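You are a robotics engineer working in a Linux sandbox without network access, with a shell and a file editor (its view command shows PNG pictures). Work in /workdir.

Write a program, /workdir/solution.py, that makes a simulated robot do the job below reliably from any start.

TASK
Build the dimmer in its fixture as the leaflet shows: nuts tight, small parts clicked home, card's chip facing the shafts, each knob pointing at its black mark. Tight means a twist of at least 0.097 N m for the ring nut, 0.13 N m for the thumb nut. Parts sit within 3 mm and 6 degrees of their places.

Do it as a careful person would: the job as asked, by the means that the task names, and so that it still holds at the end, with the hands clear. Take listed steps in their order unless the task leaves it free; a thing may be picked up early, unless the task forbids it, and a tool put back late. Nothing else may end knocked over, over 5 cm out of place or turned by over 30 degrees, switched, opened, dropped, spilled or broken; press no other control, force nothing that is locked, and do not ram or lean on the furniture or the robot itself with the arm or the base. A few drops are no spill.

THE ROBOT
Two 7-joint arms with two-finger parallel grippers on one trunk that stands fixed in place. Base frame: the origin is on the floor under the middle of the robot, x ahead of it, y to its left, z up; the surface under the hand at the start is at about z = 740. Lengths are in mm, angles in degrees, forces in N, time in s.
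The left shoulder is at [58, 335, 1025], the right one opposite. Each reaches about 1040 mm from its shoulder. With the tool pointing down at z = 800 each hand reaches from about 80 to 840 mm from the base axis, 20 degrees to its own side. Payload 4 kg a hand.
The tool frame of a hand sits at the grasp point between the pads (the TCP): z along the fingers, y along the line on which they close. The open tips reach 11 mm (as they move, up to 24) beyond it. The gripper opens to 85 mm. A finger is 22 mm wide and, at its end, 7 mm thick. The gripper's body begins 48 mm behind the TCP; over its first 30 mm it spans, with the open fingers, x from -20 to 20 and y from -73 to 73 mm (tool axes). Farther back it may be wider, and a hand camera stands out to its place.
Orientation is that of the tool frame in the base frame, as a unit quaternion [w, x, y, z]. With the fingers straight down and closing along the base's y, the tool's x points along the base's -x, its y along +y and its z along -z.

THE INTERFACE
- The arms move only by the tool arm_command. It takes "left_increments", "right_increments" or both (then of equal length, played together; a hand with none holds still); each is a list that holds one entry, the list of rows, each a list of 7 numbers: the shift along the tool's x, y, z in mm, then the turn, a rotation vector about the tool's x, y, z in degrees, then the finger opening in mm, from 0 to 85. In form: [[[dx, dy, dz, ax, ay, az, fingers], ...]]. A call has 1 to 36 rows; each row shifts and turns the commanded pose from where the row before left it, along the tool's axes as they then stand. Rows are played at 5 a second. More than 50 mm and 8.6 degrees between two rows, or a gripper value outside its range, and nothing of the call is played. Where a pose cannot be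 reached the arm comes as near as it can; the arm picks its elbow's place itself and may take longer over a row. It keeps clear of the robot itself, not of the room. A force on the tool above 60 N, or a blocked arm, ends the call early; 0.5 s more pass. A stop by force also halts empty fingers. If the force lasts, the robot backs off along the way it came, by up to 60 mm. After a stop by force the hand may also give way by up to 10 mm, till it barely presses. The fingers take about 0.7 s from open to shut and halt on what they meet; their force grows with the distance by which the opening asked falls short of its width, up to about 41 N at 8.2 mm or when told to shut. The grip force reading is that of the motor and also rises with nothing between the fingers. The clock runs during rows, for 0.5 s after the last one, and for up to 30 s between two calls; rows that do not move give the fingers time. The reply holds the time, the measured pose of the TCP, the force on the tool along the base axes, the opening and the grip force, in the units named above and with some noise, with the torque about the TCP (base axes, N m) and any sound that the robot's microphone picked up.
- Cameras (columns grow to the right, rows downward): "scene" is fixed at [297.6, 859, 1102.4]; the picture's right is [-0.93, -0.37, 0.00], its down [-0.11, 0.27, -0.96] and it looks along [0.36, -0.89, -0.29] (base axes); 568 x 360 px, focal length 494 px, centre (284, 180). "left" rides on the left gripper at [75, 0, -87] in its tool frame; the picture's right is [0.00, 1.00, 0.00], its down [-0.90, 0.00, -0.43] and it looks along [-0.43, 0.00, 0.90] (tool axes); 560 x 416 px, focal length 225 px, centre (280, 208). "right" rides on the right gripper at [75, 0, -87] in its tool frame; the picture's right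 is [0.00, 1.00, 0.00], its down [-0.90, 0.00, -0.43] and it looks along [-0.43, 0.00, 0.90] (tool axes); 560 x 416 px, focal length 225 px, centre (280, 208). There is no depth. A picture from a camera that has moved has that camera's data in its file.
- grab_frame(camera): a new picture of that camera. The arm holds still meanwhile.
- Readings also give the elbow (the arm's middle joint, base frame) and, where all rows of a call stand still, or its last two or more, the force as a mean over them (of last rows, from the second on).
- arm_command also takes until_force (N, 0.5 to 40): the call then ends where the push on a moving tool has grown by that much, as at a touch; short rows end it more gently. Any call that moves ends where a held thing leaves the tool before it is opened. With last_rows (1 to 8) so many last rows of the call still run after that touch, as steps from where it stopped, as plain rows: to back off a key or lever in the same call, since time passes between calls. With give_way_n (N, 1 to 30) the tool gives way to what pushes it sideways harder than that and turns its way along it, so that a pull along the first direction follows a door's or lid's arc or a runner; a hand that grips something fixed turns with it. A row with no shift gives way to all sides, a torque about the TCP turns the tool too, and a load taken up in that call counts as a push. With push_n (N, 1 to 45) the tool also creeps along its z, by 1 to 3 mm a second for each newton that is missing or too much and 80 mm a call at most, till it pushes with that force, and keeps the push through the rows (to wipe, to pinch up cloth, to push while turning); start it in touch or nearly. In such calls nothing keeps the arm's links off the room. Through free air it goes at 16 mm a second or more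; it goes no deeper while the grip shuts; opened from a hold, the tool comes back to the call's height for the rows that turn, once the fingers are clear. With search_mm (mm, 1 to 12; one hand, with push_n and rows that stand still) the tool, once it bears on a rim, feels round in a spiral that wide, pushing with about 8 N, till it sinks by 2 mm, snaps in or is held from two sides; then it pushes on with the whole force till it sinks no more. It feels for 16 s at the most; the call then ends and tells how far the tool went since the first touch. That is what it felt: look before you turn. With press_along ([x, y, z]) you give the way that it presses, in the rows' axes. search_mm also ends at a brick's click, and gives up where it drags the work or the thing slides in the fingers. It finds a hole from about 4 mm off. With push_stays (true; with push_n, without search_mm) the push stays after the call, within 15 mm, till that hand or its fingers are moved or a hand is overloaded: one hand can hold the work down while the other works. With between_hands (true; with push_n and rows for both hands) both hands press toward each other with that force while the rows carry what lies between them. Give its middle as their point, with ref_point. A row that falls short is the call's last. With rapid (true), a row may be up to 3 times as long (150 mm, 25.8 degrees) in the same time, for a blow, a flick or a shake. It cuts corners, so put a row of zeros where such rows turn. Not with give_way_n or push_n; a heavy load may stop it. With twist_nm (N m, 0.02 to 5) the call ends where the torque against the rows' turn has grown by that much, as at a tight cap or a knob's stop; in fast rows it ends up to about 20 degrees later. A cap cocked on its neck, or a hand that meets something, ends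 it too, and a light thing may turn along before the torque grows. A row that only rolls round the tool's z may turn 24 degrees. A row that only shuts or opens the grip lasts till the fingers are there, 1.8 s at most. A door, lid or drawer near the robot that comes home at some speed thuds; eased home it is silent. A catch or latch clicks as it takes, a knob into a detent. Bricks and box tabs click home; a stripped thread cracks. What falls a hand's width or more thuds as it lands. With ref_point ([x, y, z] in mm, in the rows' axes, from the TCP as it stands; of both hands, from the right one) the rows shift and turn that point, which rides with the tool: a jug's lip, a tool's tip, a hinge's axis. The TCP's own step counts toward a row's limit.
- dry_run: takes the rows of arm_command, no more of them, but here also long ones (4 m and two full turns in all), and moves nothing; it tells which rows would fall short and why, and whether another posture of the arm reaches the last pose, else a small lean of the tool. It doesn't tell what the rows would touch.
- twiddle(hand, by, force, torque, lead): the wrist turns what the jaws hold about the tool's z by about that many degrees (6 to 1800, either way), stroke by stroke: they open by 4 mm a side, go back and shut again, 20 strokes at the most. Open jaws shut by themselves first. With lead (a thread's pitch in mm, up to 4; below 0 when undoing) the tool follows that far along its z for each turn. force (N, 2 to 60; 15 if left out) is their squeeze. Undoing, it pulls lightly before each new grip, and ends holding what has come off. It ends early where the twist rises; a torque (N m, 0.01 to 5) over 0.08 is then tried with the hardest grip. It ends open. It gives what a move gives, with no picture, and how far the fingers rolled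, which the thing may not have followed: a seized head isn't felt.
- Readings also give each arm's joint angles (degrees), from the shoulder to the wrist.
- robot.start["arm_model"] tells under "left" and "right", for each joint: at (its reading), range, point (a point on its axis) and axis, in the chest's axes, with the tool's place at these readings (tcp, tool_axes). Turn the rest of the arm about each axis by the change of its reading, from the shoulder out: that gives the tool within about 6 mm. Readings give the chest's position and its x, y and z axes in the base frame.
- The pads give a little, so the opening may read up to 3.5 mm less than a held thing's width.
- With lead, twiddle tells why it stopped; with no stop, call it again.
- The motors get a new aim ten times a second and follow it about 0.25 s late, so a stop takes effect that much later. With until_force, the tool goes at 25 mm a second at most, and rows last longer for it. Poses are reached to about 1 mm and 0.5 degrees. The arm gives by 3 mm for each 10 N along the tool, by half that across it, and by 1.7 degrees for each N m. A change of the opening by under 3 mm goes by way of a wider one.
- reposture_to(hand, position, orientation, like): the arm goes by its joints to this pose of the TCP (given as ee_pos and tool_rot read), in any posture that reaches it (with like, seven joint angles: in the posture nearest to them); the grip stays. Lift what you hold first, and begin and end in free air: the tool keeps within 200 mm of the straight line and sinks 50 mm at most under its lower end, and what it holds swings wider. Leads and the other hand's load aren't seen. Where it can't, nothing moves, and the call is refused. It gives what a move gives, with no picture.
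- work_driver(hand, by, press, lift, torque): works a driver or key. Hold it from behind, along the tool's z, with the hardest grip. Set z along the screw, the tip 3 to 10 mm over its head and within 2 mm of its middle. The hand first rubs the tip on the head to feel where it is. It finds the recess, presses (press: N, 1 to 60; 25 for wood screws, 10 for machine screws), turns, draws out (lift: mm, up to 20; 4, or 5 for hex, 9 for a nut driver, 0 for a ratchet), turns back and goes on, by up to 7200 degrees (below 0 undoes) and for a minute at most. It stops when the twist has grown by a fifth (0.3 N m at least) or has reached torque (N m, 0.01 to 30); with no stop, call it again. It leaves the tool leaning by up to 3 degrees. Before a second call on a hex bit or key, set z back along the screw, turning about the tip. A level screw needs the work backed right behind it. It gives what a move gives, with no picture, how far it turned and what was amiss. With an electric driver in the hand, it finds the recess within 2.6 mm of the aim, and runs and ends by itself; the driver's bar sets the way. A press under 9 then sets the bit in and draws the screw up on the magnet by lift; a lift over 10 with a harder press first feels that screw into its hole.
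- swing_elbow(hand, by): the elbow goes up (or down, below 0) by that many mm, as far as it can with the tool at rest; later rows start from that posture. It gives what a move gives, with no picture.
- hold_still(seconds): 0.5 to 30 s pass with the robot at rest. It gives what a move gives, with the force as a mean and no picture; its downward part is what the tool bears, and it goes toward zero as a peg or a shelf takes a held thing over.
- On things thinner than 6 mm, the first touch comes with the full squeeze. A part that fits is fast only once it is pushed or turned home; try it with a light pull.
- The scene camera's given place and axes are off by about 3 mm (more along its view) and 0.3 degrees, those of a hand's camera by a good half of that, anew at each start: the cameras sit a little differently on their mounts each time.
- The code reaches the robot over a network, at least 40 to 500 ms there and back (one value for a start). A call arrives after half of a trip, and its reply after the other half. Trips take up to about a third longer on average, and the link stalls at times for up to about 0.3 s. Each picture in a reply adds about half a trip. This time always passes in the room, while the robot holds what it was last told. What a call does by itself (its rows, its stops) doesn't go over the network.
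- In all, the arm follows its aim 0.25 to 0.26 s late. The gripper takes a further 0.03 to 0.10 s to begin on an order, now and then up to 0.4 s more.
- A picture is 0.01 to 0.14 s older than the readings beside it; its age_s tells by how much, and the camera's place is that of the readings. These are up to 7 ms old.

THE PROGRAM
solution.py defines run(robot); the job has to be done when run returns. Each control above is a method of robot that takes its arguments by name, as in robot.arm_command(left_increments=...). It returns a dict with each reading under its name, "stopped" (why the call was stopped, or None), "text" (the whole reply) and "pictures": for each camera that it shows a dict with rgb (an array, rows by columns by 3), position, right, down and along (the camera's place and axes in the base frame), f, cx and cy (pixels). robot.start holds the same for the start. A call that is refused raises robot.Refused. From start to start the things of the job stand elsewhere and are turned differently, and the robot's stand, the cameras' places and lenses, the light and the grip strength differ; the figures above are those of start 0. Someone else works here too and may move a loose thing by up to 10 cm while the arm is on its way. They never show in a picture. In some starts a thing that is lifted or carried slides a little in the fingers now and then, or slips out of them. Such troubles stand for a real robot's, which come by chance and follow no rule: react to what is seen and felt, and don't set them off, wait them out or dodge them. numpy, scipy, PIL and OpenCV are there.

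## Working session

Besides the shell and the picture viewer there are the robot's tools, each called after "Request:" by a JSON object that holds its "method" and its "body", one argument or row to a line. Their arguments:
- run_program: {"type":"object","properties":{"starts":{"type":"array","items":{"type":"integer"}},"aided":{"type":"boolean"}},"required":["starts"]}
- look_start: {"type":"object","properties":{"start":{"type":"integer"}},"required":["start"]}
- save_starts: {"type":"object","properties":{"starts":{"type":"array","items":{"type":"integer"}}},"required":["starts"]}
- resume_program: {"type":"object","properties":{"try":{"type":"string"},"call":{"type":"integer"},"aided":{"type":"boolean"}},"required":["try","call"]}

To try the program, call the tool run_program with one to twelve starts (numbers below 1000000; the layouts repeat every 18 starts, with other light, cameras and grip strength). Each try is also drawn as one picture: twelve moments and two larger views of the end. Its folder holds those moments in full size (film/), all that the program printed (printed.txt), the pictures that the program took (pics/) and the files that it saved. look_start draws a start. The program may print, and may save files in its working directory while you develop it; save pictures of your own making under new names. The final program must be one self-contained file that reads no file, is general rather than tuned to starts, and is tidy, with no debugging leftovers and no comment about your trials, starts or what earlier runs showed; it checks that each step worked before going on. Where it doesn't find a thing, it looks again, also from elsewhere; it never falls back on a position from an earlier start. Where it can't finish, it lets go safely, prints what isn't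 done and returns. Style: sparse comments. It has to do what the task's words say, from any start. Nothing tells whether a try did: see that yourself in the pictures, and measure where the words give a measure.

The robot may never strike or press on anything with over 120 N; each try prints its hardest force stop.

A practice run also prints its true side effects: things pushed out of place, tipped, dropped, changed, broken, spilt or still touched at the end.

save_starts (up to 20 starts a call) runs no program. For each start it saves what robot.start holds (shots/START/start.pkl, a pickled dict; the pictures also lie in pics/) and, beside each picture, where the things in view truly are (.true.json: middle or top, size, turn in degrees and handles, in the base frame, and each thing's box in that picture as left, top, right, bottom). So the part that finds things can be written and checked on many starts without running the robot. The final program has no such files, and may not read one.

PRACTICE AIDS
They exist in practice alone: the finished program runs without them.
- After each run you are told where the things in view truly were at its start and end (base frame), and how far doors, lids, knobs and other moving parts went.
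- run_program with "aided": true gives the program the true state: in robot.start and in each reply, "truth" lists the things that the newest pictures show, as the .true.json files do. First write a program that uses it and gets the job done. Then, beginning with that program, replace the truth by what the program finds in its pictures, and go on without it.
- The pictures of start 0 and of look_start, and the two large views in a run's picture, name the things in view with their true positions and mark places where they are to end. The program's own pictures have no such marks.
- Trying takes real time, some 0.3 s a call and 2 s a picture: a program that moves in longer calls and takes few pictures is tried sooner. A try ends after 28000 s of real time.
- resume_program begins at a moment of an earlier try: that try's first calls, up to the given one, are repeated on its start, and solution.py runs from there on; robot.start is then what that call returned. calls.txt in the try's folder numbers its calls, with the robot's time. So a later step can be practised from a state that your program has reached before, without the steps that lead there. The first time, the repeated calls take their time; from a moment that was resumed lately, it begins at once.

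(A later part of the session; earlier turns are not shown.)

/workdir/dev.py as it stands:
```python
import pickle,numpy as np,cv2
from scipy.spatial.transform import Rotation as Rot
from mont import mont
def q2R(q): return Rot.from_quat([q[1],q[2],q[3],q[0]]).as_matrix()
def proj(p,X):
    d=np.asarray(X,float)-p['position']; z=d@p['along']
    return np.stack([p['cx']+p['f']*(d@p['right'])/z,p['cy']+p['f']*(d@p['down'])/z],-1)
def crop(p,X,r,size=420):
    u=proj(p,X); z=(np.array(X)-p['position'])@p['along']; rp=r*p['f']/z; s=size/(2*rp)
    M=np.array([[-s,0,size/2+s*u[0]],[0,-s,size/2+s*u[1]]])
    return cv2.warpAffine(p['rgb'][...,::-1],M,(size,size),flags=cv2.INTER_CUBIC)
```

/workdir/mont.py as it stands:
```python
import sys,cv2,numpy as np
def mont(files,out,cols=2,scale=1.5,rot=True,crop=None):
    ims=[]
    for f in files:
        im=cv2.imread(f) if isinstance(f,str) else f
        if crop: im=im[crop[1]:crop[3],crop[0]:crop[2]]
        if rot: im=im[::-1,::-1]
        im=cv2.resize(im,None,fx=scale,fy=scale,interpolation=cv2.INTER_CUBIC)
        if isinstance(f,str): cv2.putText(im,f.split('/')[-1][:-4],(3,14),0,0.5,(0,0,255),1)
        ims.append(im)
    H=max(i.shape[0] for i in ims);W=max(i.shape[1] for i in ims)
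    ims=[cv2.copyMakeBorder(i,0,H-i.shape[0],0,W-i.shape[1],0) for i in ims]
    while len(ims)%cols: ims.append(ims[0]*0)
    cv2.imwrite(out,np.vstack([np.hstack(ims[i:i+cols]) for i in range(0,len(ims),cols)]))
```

View /workdir/v/a.png

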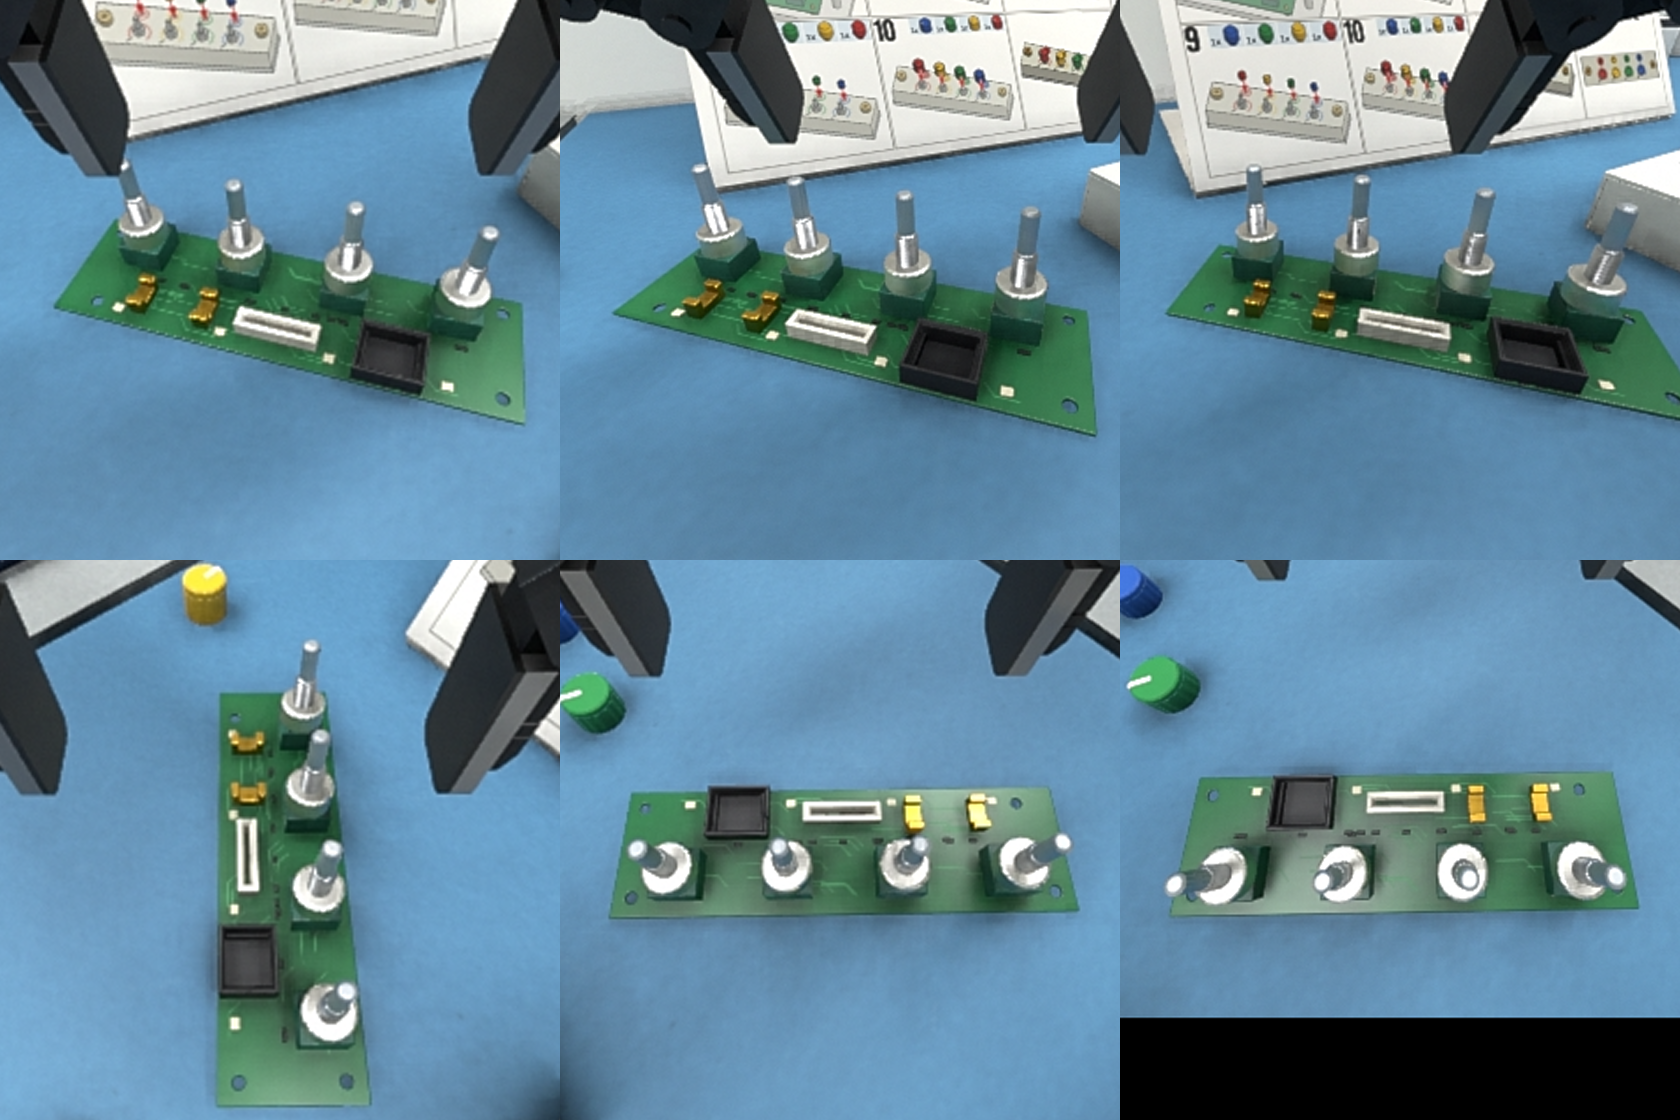

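View /workdir/v/b.png

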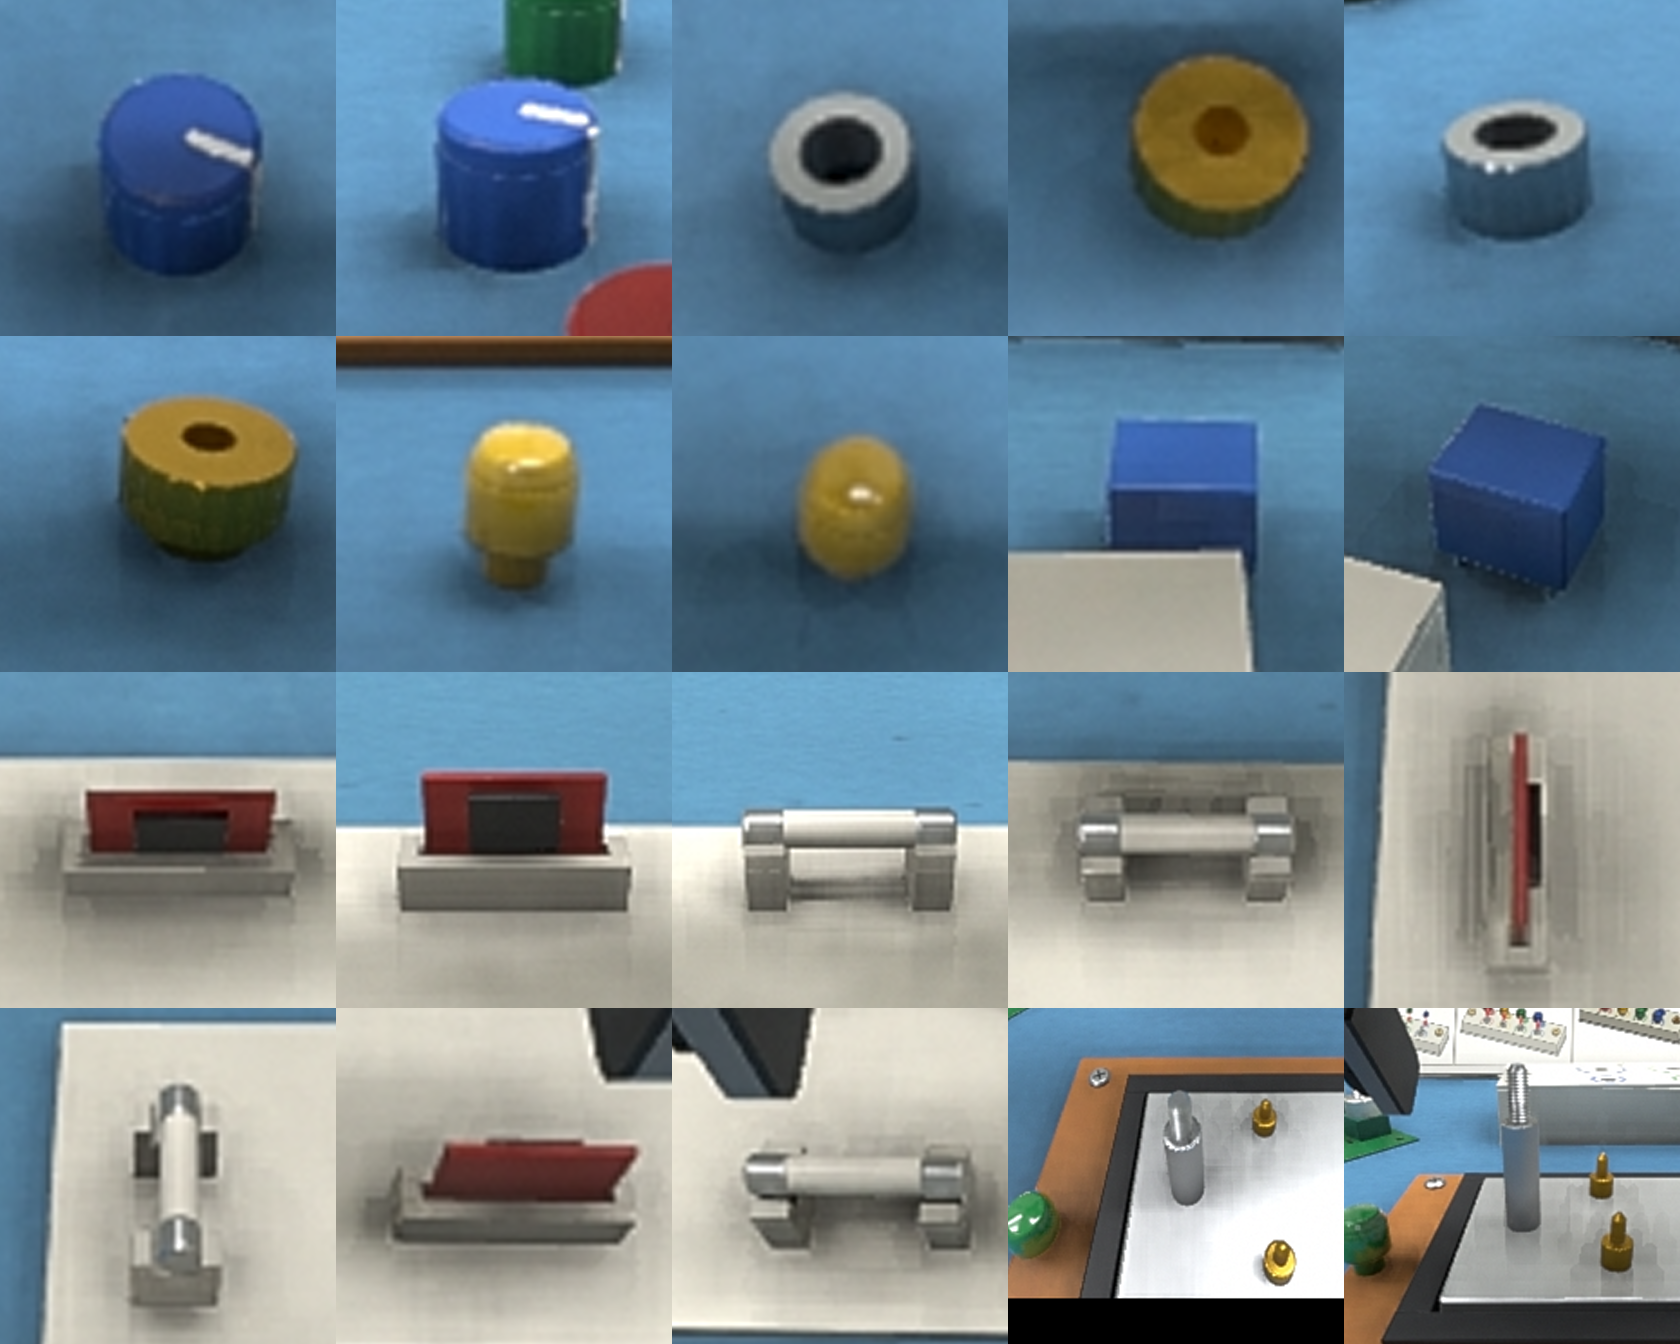

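```bash
cd /workdir; cat >> dev.py <<'E'
def ortho(p,c,z,hx,hy,res=0.25,yaw=0,grid=10):
    # picture: up = part +x, left = part +y
    a=np.arange(hx,-hx,-res); b=np.arange(hy,-hy,-res); A,B=np.meshgrid(a,b,indexing='ij')
    cs,sn=np.cos(np.radians(yaw)),np.sin(np.radians(yaw))
    X=np.stack([c[0]+cs*A-sn*B,c[1]+sn*A+cs*B,np.full(A.shape,float(z))],-1)
    u=(proj(p,X)-.5).astype(np.float32)
    im=cv2.remap(np.ascontiguousarray(p['rgb'][...,::-1]),u[...,0],u[...,1],cv2.INTER_CUBIC)
    if grid:
        for v in np.arange(-200,201,grid):
            i=int((hx-v)/res); j=int((hy-v)/res)
            if 0<=i<im.shape[0]: cv2.line(im,(0,i),(10,i),(0,0,255),1); cv2.putText(im,str(v),(12,i+4),0,.35,(0,0,255),1)
            if 0<=j<im.shape[1]: cv2.line(im,(j,0),(j,10),(0,0,255),1); cv2.putText(im,str(v),(j-10,22),0,.33,(0,0,255),1)
            for w in np.arange(-200,201,grid):
                j=int((hy-w)/res)
                if 0<=i<im.shape[0] and 0<=j<im.shape[1]: im[i,j]=(0,0,255)
    return im
E
python3 -c "
from dev import *
for s in range(0,18,3):
    d=pickle.load(open(f'shots/{s}/start.pkl','rb'))
    for h in ('left','right'):
        p=d['pictures'][h];Rc=np.stack([p['right'],p['down'],p['along']]); R=q2R(np.array(d[h+'_tool_rot']))
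        print(s,h,(R.T@(p['position']-d[h+'_ee_pos'])).round(2),(Rc@(d[h+'_ee_pos']-p['position'])).round(2),(R.T@p['along']).round(4),(R.T@p['right']).round(4))
L=pickle.load(open('runs/003_start0/log.pkl','rb'))
ims=[ortho(L[8]['pic'],[635,0],752,55,150,0.2),ortho(L[21]['pic'],[781,231],741.6,28,100,0.1333,yaw=139),ortho(L[14]['pic'],[766,-4],770,40,125,0.1667,yaw=181)]
mont(ims,'v/a.png',cols=1,scale=1,rot=False)
"
```

```text
0 left [ 75.4   0.2 -87.8] [ -0.18  30.38 111.67] [-0.4295  0.      0.903 ] [-6.e-04  1.e+00 -3.e-04]
0 right [ 74.93   0.35 -87.75] [ -0.45  30.05 111.4 ] [-0.4289  0.001   0.9034] [ 3.e-04  1.e+00 -9.e-04]
3 left [ 75.3   0.8 -87.7] [ -0.8   30.11 111.6 ] [-4.313e-01 -4.000e-04  9.022e-01] [0.0013 1.     0.0011]
3 right [ 74.6   -0.15 -87.1 ] [-3.0000e-02  2.9680e+01  1.1076e+02] [-4.317e-01  9.000e-04  9.019e-01] [2.6e-03 1.0e+00 2.0e-04]
6 left [ 75.1  -0.6 -87.8] [  0.63  29.98 111.57] [-4.305e-01 -4.000e-04  9.025e-01] [6.e-04 1.e+00 8.e-04]
6 right [ 76.2   0.1 -87.3] [-8.0000e-02  3.1150e+01  1.1162e+02] [-4.309e-01 -4.000e-04  9.025e-01] [4.e-04 1.e+00 6.e-04]
9 left [ 74.8   0.7 -87.8] [ -0.62  29.66 111.47] [-4.310e-01 -3.000e-04  9.024e-01] [-1.4e-03  1.0e+00 -3.0e-04]
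9 right [ 74.2   0.2 -87.5] [ -0.14  29.29 110.92] [-4.306e-01 -1.000e-04  9.025e-01] [-1.4e-03  1.0e+00 -5.0e-04]
12 left [ 74.8    0.48 -87.9 ] [ -0.44  29.65 111.55] [-4.307e-01 -2.000e-04  9.025e-01] [-6.e-04  1.e+00 -1.e-04]
12 right [ 74.2  -0.2 -87.1] [  0.18  29.45 110.57] [-4.307e-01  3.000e-04  9.025e-01] [-6.e-04  1.e+00 -7.e-04]
15 left [ 75.4   0.4 -87.8] [ -0.32  30.41 111.67] [-4.293e-01 -4.000e-04  9.032e-01] [-0.001  1.     0.   ]
15 right [ 74.8   1.  -87.5] [ -0.94  29.87 111.17] [-4.303e-01 -2.000e-04  9.027e-01] [-1.3e-03  1.0e+00 -4.0e-04]
```

View /workdir/v/a.png

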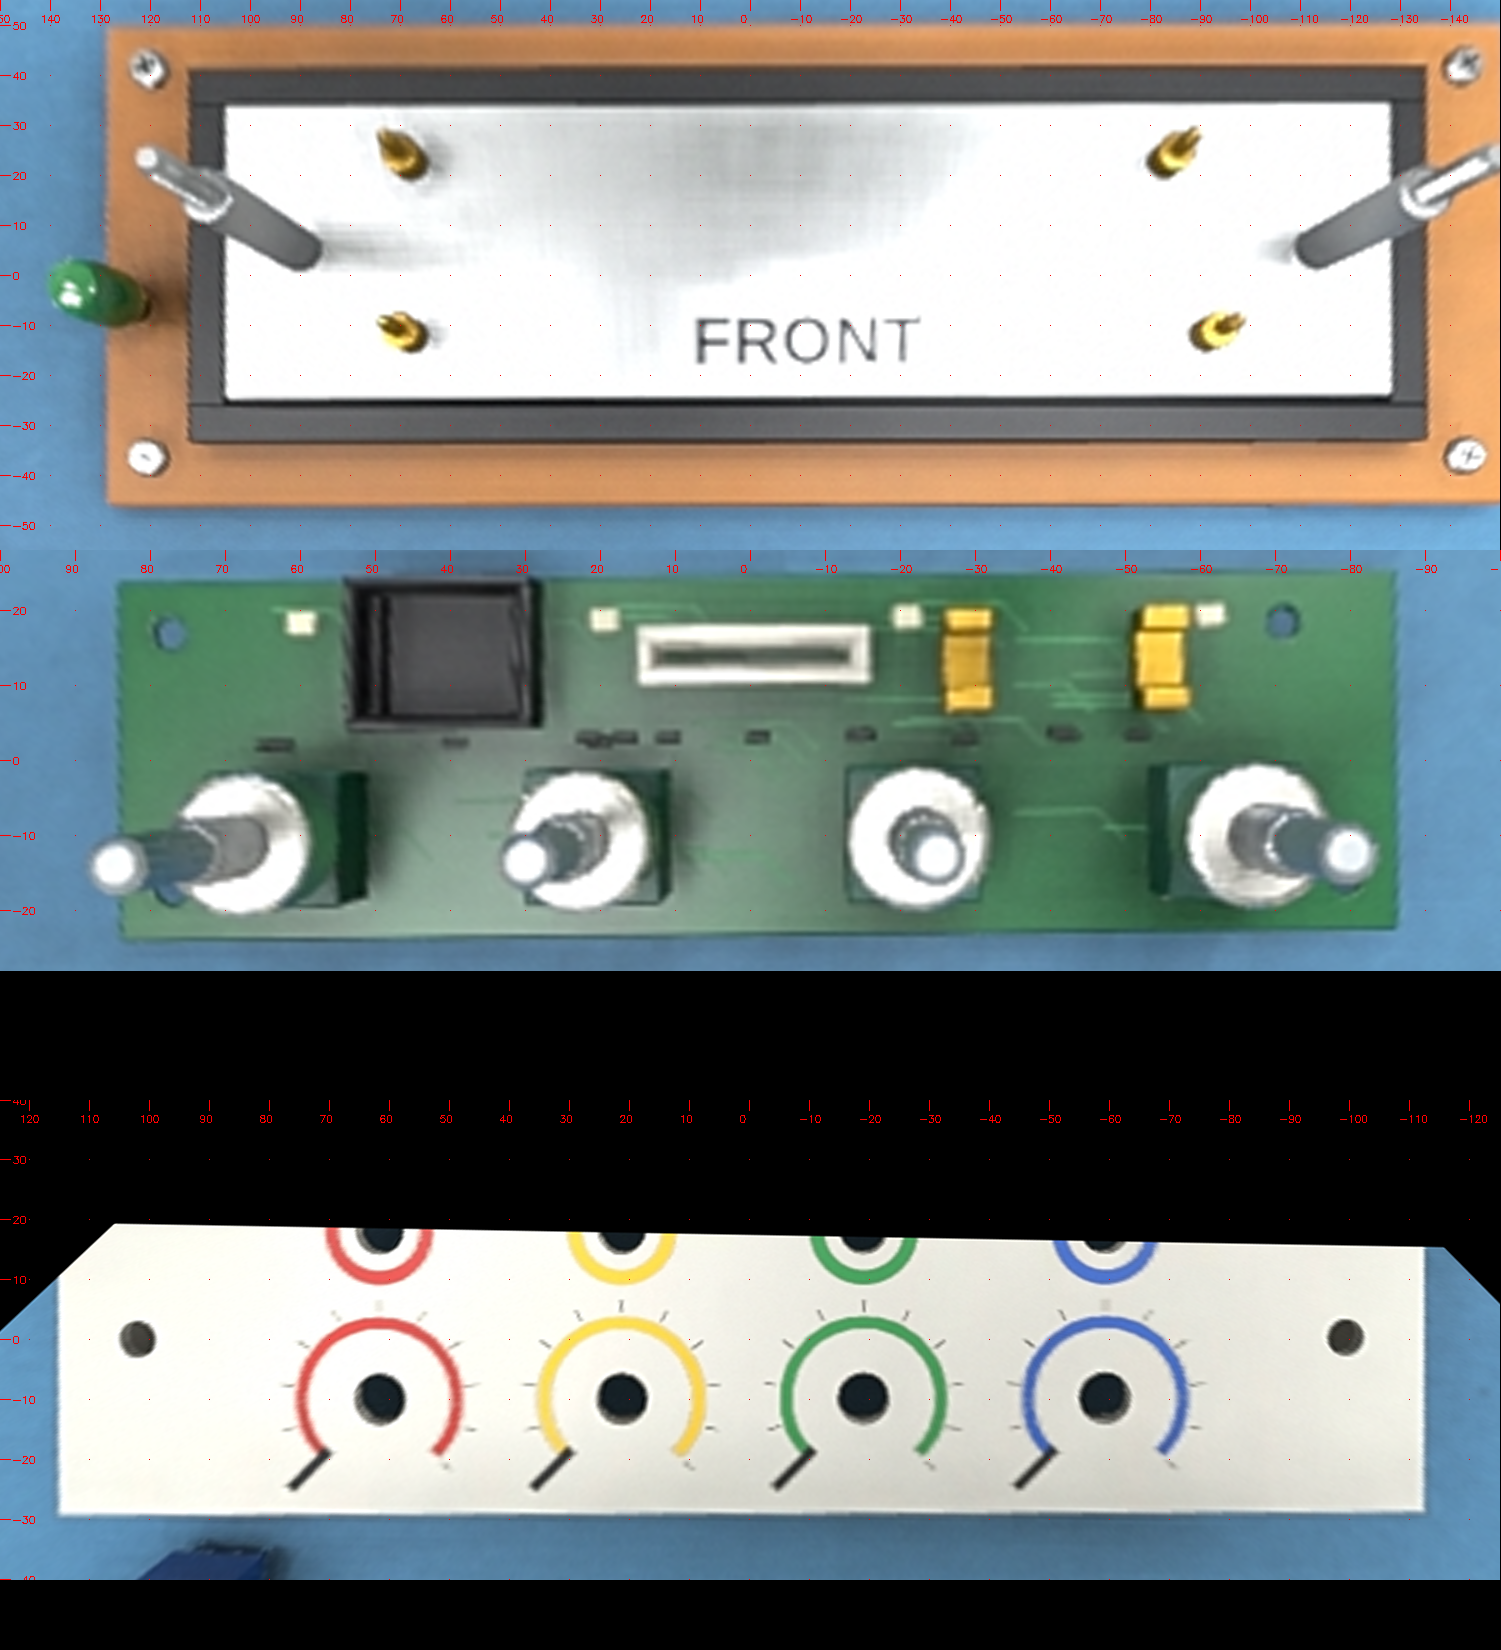

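```bash
cd /workdir; cat > geo.py <<'E'
"""offline measuring tool: edge fit with free dimensions"""
from dev import *
Z=np.array([0,0,1.])
class M:
    def __init__(s): s.P=[];s.T=[];s.r=[];s.boxes=[];s.cyls=[]
    def add(s,P,T,r=0): P=np.atleast_2d(P); s.P.append(P); s.T.append(np.broadcast_to(T,P.shape)); s.r.append(np.full(len(P),r,float))
    def seg(s,a,b,n=6,r=0):
        a=np.array(a,float);b=np.array(b,float);t=(np.arange(n)+1)/(n+1); s.add(a+t[:,None]*(b-a),(b-a)/np.linalg.norm(b-a),r)
    def rect(s,x,y,hx,hy,z,nx=6,ny=6):
        for g in(-1,1): s.seg((x+g*hx,y-hy,z),(x+g*hx,y+hy,z),ny); s.seg((x-hx,y+g*hy,z),(x+hx,y+g*hy,z),nx)
    def circ(s,x,y,z,r,n=12,a0=0,a1=360):
        a=np.radians(a0+(a1-a0)*(np.arange(n)+.5)/n); s.add(np.stack([x+r*np.cos(a),y+r*np.sin(a),a*0+z],1),np.stack([-np.sin(a),np.cos(a),0*a],1))
    def box(s,x,y,hx,hy,z0,z1,nx=6,ny=6,nz=0,bottom=False):
        s.boxes.append((x,y,hx,hy,z0,z1))
        if nx: s.rect(x,y,hx,hy,z1,nx,ny)
        if bottom: s.rect(x,y,hx,hy,z0,nx,ny)
        if nz:
            for a in(-1,1):
                for b in(-1,1): s.seg((x+a*hx,y+b*hy,z0),(x+a*hx,y+b*hy,z1),nz)
    def cyl(s,x,y,r,z0,z1,n=12,nz=3,bottom=False):
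        s.cyls.append((x,y,r,z0,z1))
        if n: s.circ(x,y,z1,r,n)
        if bottom: s.circ(x,y,z0,r,n or 12)
        if nz:
            for g in(-1,1): s.seg((x,y,z0),(x,y,z1),nz,g*r)
    def done(s): s.P=np.vstack(s.P);s.T=np.vstack(s.T);s.r=np.concatenate(s.r);return s
    def pts(s,C):
        n=np.cross(s.T,s.P-C); n/=np.linalg.norm(n,axis=1)[:,None]+1e-9
        return s.P+n*s.r[:,None]
    def hidden(s,C,X):
        return hidden(s.boxes,s.cyls,C,X)
def hidden(boxes,cyls,C,X,e=.35):
    D=C-X; D=np.where(abs(D)<1e-6,1e-6,D); h=np.zeros(len(X),bool)
    for x,y,hx,hy,z0,z1 in boxes:
        a=(np.array([x-hx+e,y-hy+e,z0+.05])-X)/D; b=(np.array([x+hx-e,y+hy-e,z1-e])-X)/D
        h|=np.maximum(np.minimum(a,b).max(1),0)<np.minimum(np.maximum(a,b).min(1),1)
    for x,y,r,z0,z1 in cyls:
        o=X[:,:2]-(x,y);A=(D[:,:2]**2).sum(1);B=(o*D[:,:2]).sum(1);q=B*B-A*((o*o).sum(1)-(r-e)**2); sq=np.sqrt(np.maximum(q,0))
        a=(z0+.05-X[:,2])/D[:,2];b=(z1-e-X[:,2])/D[:,2]
        h|=(q>0)&(np.maximum(np.maximum((-B-sq)/A,np.minimum(a,b)),0)<np.minimum((-B+sq)/A,np.maximum(a,b)))
    return h
def cam(l,v):
    p=l['pic'];R=np.stack([p['right'],p['down'],p['along']],1);h=l['h'][0]
    U,_,Vt=np.linalg.svd(R);R=U@Vt
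    return p['position']+R@[v[h+'x'],v[h+'y'],v[h+'z']], R@Rot.from_rotvec([v[h+'a'],v[h+'b'],v[h+'c']],degrees=True).as_matrix()
def project(l,v,m,vis=False):
    C,R=cam(l,v);h=l['h'][0]
    Ro=Rot.from_euler('xyz',[v.get('rx',0),v.get('ry',0),v['yaw']],degrees=True).as_matrix(); o=np.array([v['x'],v['y'],v['z']])
    Cl=Ro.T@(C-o); Rl=Ro.T@R; X=m.pts(Cl)
    def pr(X):
        d=(X-Cl)@Rl; q=d[:,:2]/np.maximum(d[:,2:],1); q=q*(1+v[h+'k']*(q*q).sum(1)[:,None])
        return q*l['pic']['f']*(1+v[h+'f'])+[279.5,207.5]
    u=pr(X)
    if not vis: return u
    t=pr(X+.1*m.T)-u; t/=np.linalg.norm(t,axis=1)[:,None]+1e-9
    ok=~m.hidden(Cl,X)&(u[:,0]>5)&(u[:,0]<554)&(u[:,1]>5)&(u[:,1]<410)
    Rt=q2R(np.array(l['rot'])); Xt=(X@Ro.T+o-l['pos'])@Rt; w=l['w']/2
    ok&=~hidden([(0,g*(w+4),13,6,-30,14) for g in(-1,1)]+[(0,g*(w+20),22,24,-60,-22) for g in(-1,1)]+[(0,0,40,70,-90,-46)],[],np.array([75,0,-87.6]),Xt)
    return u,t,ok
def measure(img,u,t,r):
    n=np.stack([-t[:,1],t[:,0]],1); s=np.arange(-r-1,r+1.01,.25)
    pr=0
    for k in(-1,0,1):
        q=(u[:,None]+k*t[:,None]+s[None,:,None]*n[:,None]).astype(np.float32); pr=pr+cv2.remap(img,q[...,0],q[...,1],cv2.INTER_CUBIC)/3
    g=np.linalg.norm(pr[:,4:]-pr[:,:-4],axis=2); s=s[2:-2]
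    pk=(g[:,1:-1]>=g[:,:-2])&(g[:,1:-1]>g[:,2:]); sc=g[:,1:-1]*pk*np.exp(-.5*(s[1:-1]/r*1.3)**2); i=sc.argmax(1)+1; j=np.arange(len(u))
    a,b,c=g[j,i-1],g[j,i],g[j,i+1]
    return n,s[i]+.125*(a-c)/np.minimum(a-2*b+c,-1e-6),b*(sc.max(1)>0)
CAM={h+k:0. for h in 'lr' for k in 'xyzabcfk'}
def fit(views,model,v,free,rs=(5,4,3,2,2,1.5,1.5),prior={}):
    v=dict(v); v0=dict(v)
    for l in views:
        if 'img' not in l: l['img']=cv2.GaussianBlur(l['pic']['rgb'].astype(np.float32),(0,0),.6)
    for r in rs:
        m=model(v); obs=[]
        for l in views:
            u,t,ok=project(l,v,m,True); n,d,g=measure(l['img'],u,t,r); ok&=g>6
            obs.append((ok,n[ok],(u*n).sum(1)[ok]+d[ok],np.minimum(g[ok]/25,1)))
        def res(v):
            m=model(v); return np.concatenate([(project(l,v,m)[ok]*n).sum(1)-t for l,(ok,n,t,g) in zip(views,obs)])
        r0=res(v); J=np.stack([(res({**v,k:v[k]+1e-3})-r0)/1e-3 for k in free],1); G=np.concatenate([o[3] for o in obs]); dx=np.zeros(len(free))
        W=np.array([prior.get(k,.05) for k in free]); b=np.array([v[k]-v0[k] for k in free])
        for it in range(8):
            e=r0+J@dx; w=G/(1+(e/(.18*r))**2)
            H=J.T@(J*w[:,None])+np.diag(W); dx=-np.linalg.solve(H,J.T@(w*r0)+W*b)
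        for k,d in zip(free,dx): v[k]+=d
    sd=np.sqrt(np.diag(np.linalg.inv(H)))*.3
    print('n',len(e),'med',np.median(abs(e)).round(3),' '.join(f'{k}={v[k]:.{4 if k[1:] in("f","k") and len(k)==2 else 2}f}'+(f'(±{s:.1f})' if s>.15 else '') for k,s in zip(free,sd)))
    return v
def draw(l,v,m,scale=3,pad=15,size=None):
    u,t,ok=project(l,v,m,True); lo=np.clip(u[ok].min(0)-pad,0,None).astype(int); hi=(u[ok].max(0)+pad).astype(int)
    im=l['pic']['rgb'][lo[1]:hi[1],lo[0]:hi[0],::-1]
    if size: scale=size/max(im.shape)
    im=cv2.resize(im,None,fx=scale,fy=scale,interpolation=cv2.INTER_CUBIC)
    for a,b in zip(((u-lo+.5)*scale-.5)[ok],t[ok]): cv2.line(im,tuple(((a-2*b)*8).astype(int)),tuple(((a+2*b)*8).astype(int)),(255,0,255),1,cv2.LINE_AA,3)
    return im
E
cat > g1.py <<'E'
from geo import *
L=pickle.load(open('runs/003_start0/log.pkl','rb'))
V=[l for l in L if l['tag']=='fix']
def fix(v):
    m=M()
    m.box(0,0,v['ox'],v['oy'],0,6,10,24)
    m.box(0,0,v['bx'],v['by'],6,v['bz'],10,24)
    m.box(v['wcx'],v['wcy'],v['wx'],v['wy'],6,v['wz'],10,24)
    for a in(-1,1):
        for b in (-1,1): m.circ(a*v['sx'],b*v['sy'],v['sz'],v['sr'])
        m.cyl(v['wcx'],v['wcy']+a*v['py'],v['pr'],v['wz'],v['pz'],12,6,True); m.cyl(v['wcx'],v['wcy']+a*v['py'],v['tr'],v['pz'],v['tz'],8,4)
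    for i in range(4):
        m.cyl(v[f'x{i}'],v[f'y{i}'],v['qr'],v['wz'],v['qz'],12,2,True); m.cyl(v[f'x{i}'],v[f'y{i}'],v['nr'],v['qz'],v['nz'],0,2)
    return m.done()
v=dict(CAM,x=640,y=-10,z=740,yaw=0,ox=50,oy=145,bx=37,by=123,bz=12,wcx=0,wcy=0,wx=30,wy=116,wz=12,sx=41,sy=136,sz=7,sr=3.5,py=100,pr=3.5,pz=40,tr=2,tz=54,
 x0=18,y0=78,x1=-17,y1=78,x2=18,y2=-72,x3=-17,y3=-78,qr=3,qz=18,nr=1.2,nz=22)
cams=[h+k for h in 'lr' for k in 'xyzabc']
v=fit(V,fix,v,['x','y','z','yaw','ox','oy','bx','by','bz','wx','wy','wz','sx','sy']+cams,rs=(8,6,5,4,3))
v=fit(V,fix,v,[k for k in v if k not in CAM]+cams)
v=fit(V,fix,v,[k for k in v],prior={k:1 for k in CAM if k[1] in 'fk'})
pickle.dump(v,open('g1.pkl','wb'))
m=fix(v); mont([draw(V[i],v,m,size=840) for i in (0,2,5,7,10,11)],'v/a.png',scale=1)
E
python3 g1.py
```

```text
n 6542 med 0.403 x=639.39 y=-9.69 z=740.22 yaw=-0.06 ox=49.49 oy=144.30 bx=37.92 by=123.85 bz=11.11 wx=28.85 wy=114.83 wz=13.63 sx=40.08 sy=135.28 lx=1.68 ly=-0.30 lz=0.64 la=-0.15 lb=-0.06 lc=0.19 rx=-0.03 ry=0.07 rz=-2.87 ra=0.02 rb=0.32 rc=0.00
n 6517 med 0.238 x=639.36 y=-9.83 z=740.39 yaw=-0.06 ox=49.47 oy=144.26 bx=37.69 by=123.45 bz=11.83 wcx=0.01 wcy=-0.04 wx=28.79 wy=114.57 wz=14.11 sx=39.87 sy=135.01 sz=7.44 sr=3.02 py=99.82 pr=4.25 pz=41.74 tr=1.38 tz=55.37 x0=17.24 y0=77.85 x1=-16.77 y1=77.85 x2=17.08 y2=-69.95 x3=-16.94 y3=-77.98 qr=3.41 qz=19.73 nr=1.59 nz=22.00(±1.3) lx=1.46 ly=-0.04 lz=0.52 la=-0.12 lb=-0.01 lc=0.18 rx=0.02 ry=0.08 rz=-2.90 ra=-0.01 rb=0.28 rc=0.01
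n 6518 med 0.23 lx=1.44 ly=0.05 lz=0.25 la=-0.10 lb=-0.01 lc=0.18 lf=0.0013 lk=0.0002 rx=0.02 ry=0.09 rz=-1.30(±0.2) ra=-0.00 rb=0.28 rc=0.02 rf=-0.0087 rk=-0.0004 x=639.37 y=-9.85 z=740.40 yaw=-0.05 ox=49.47 oy=144.27 bx=37.72 by=123.48 bz=11.79 wcx=0.00 wcy=-0.02 wx=28.79 wy=114.58 wz=14.14 sx=39.88 sy=135.03 sz=7.39 sr=3.00 py=99.82 pr=4.25 pz=41.80 tr=1.38 tz=55.41 x0=17.21 y0=77.87 x1=-16.81 y1=77.85 x2=17.06 y2=-69.94 x3=-16.96 y3=-77.95 qr=3.40 qz=19.78 nr=1.60 nz=22.00(±1.3)
```

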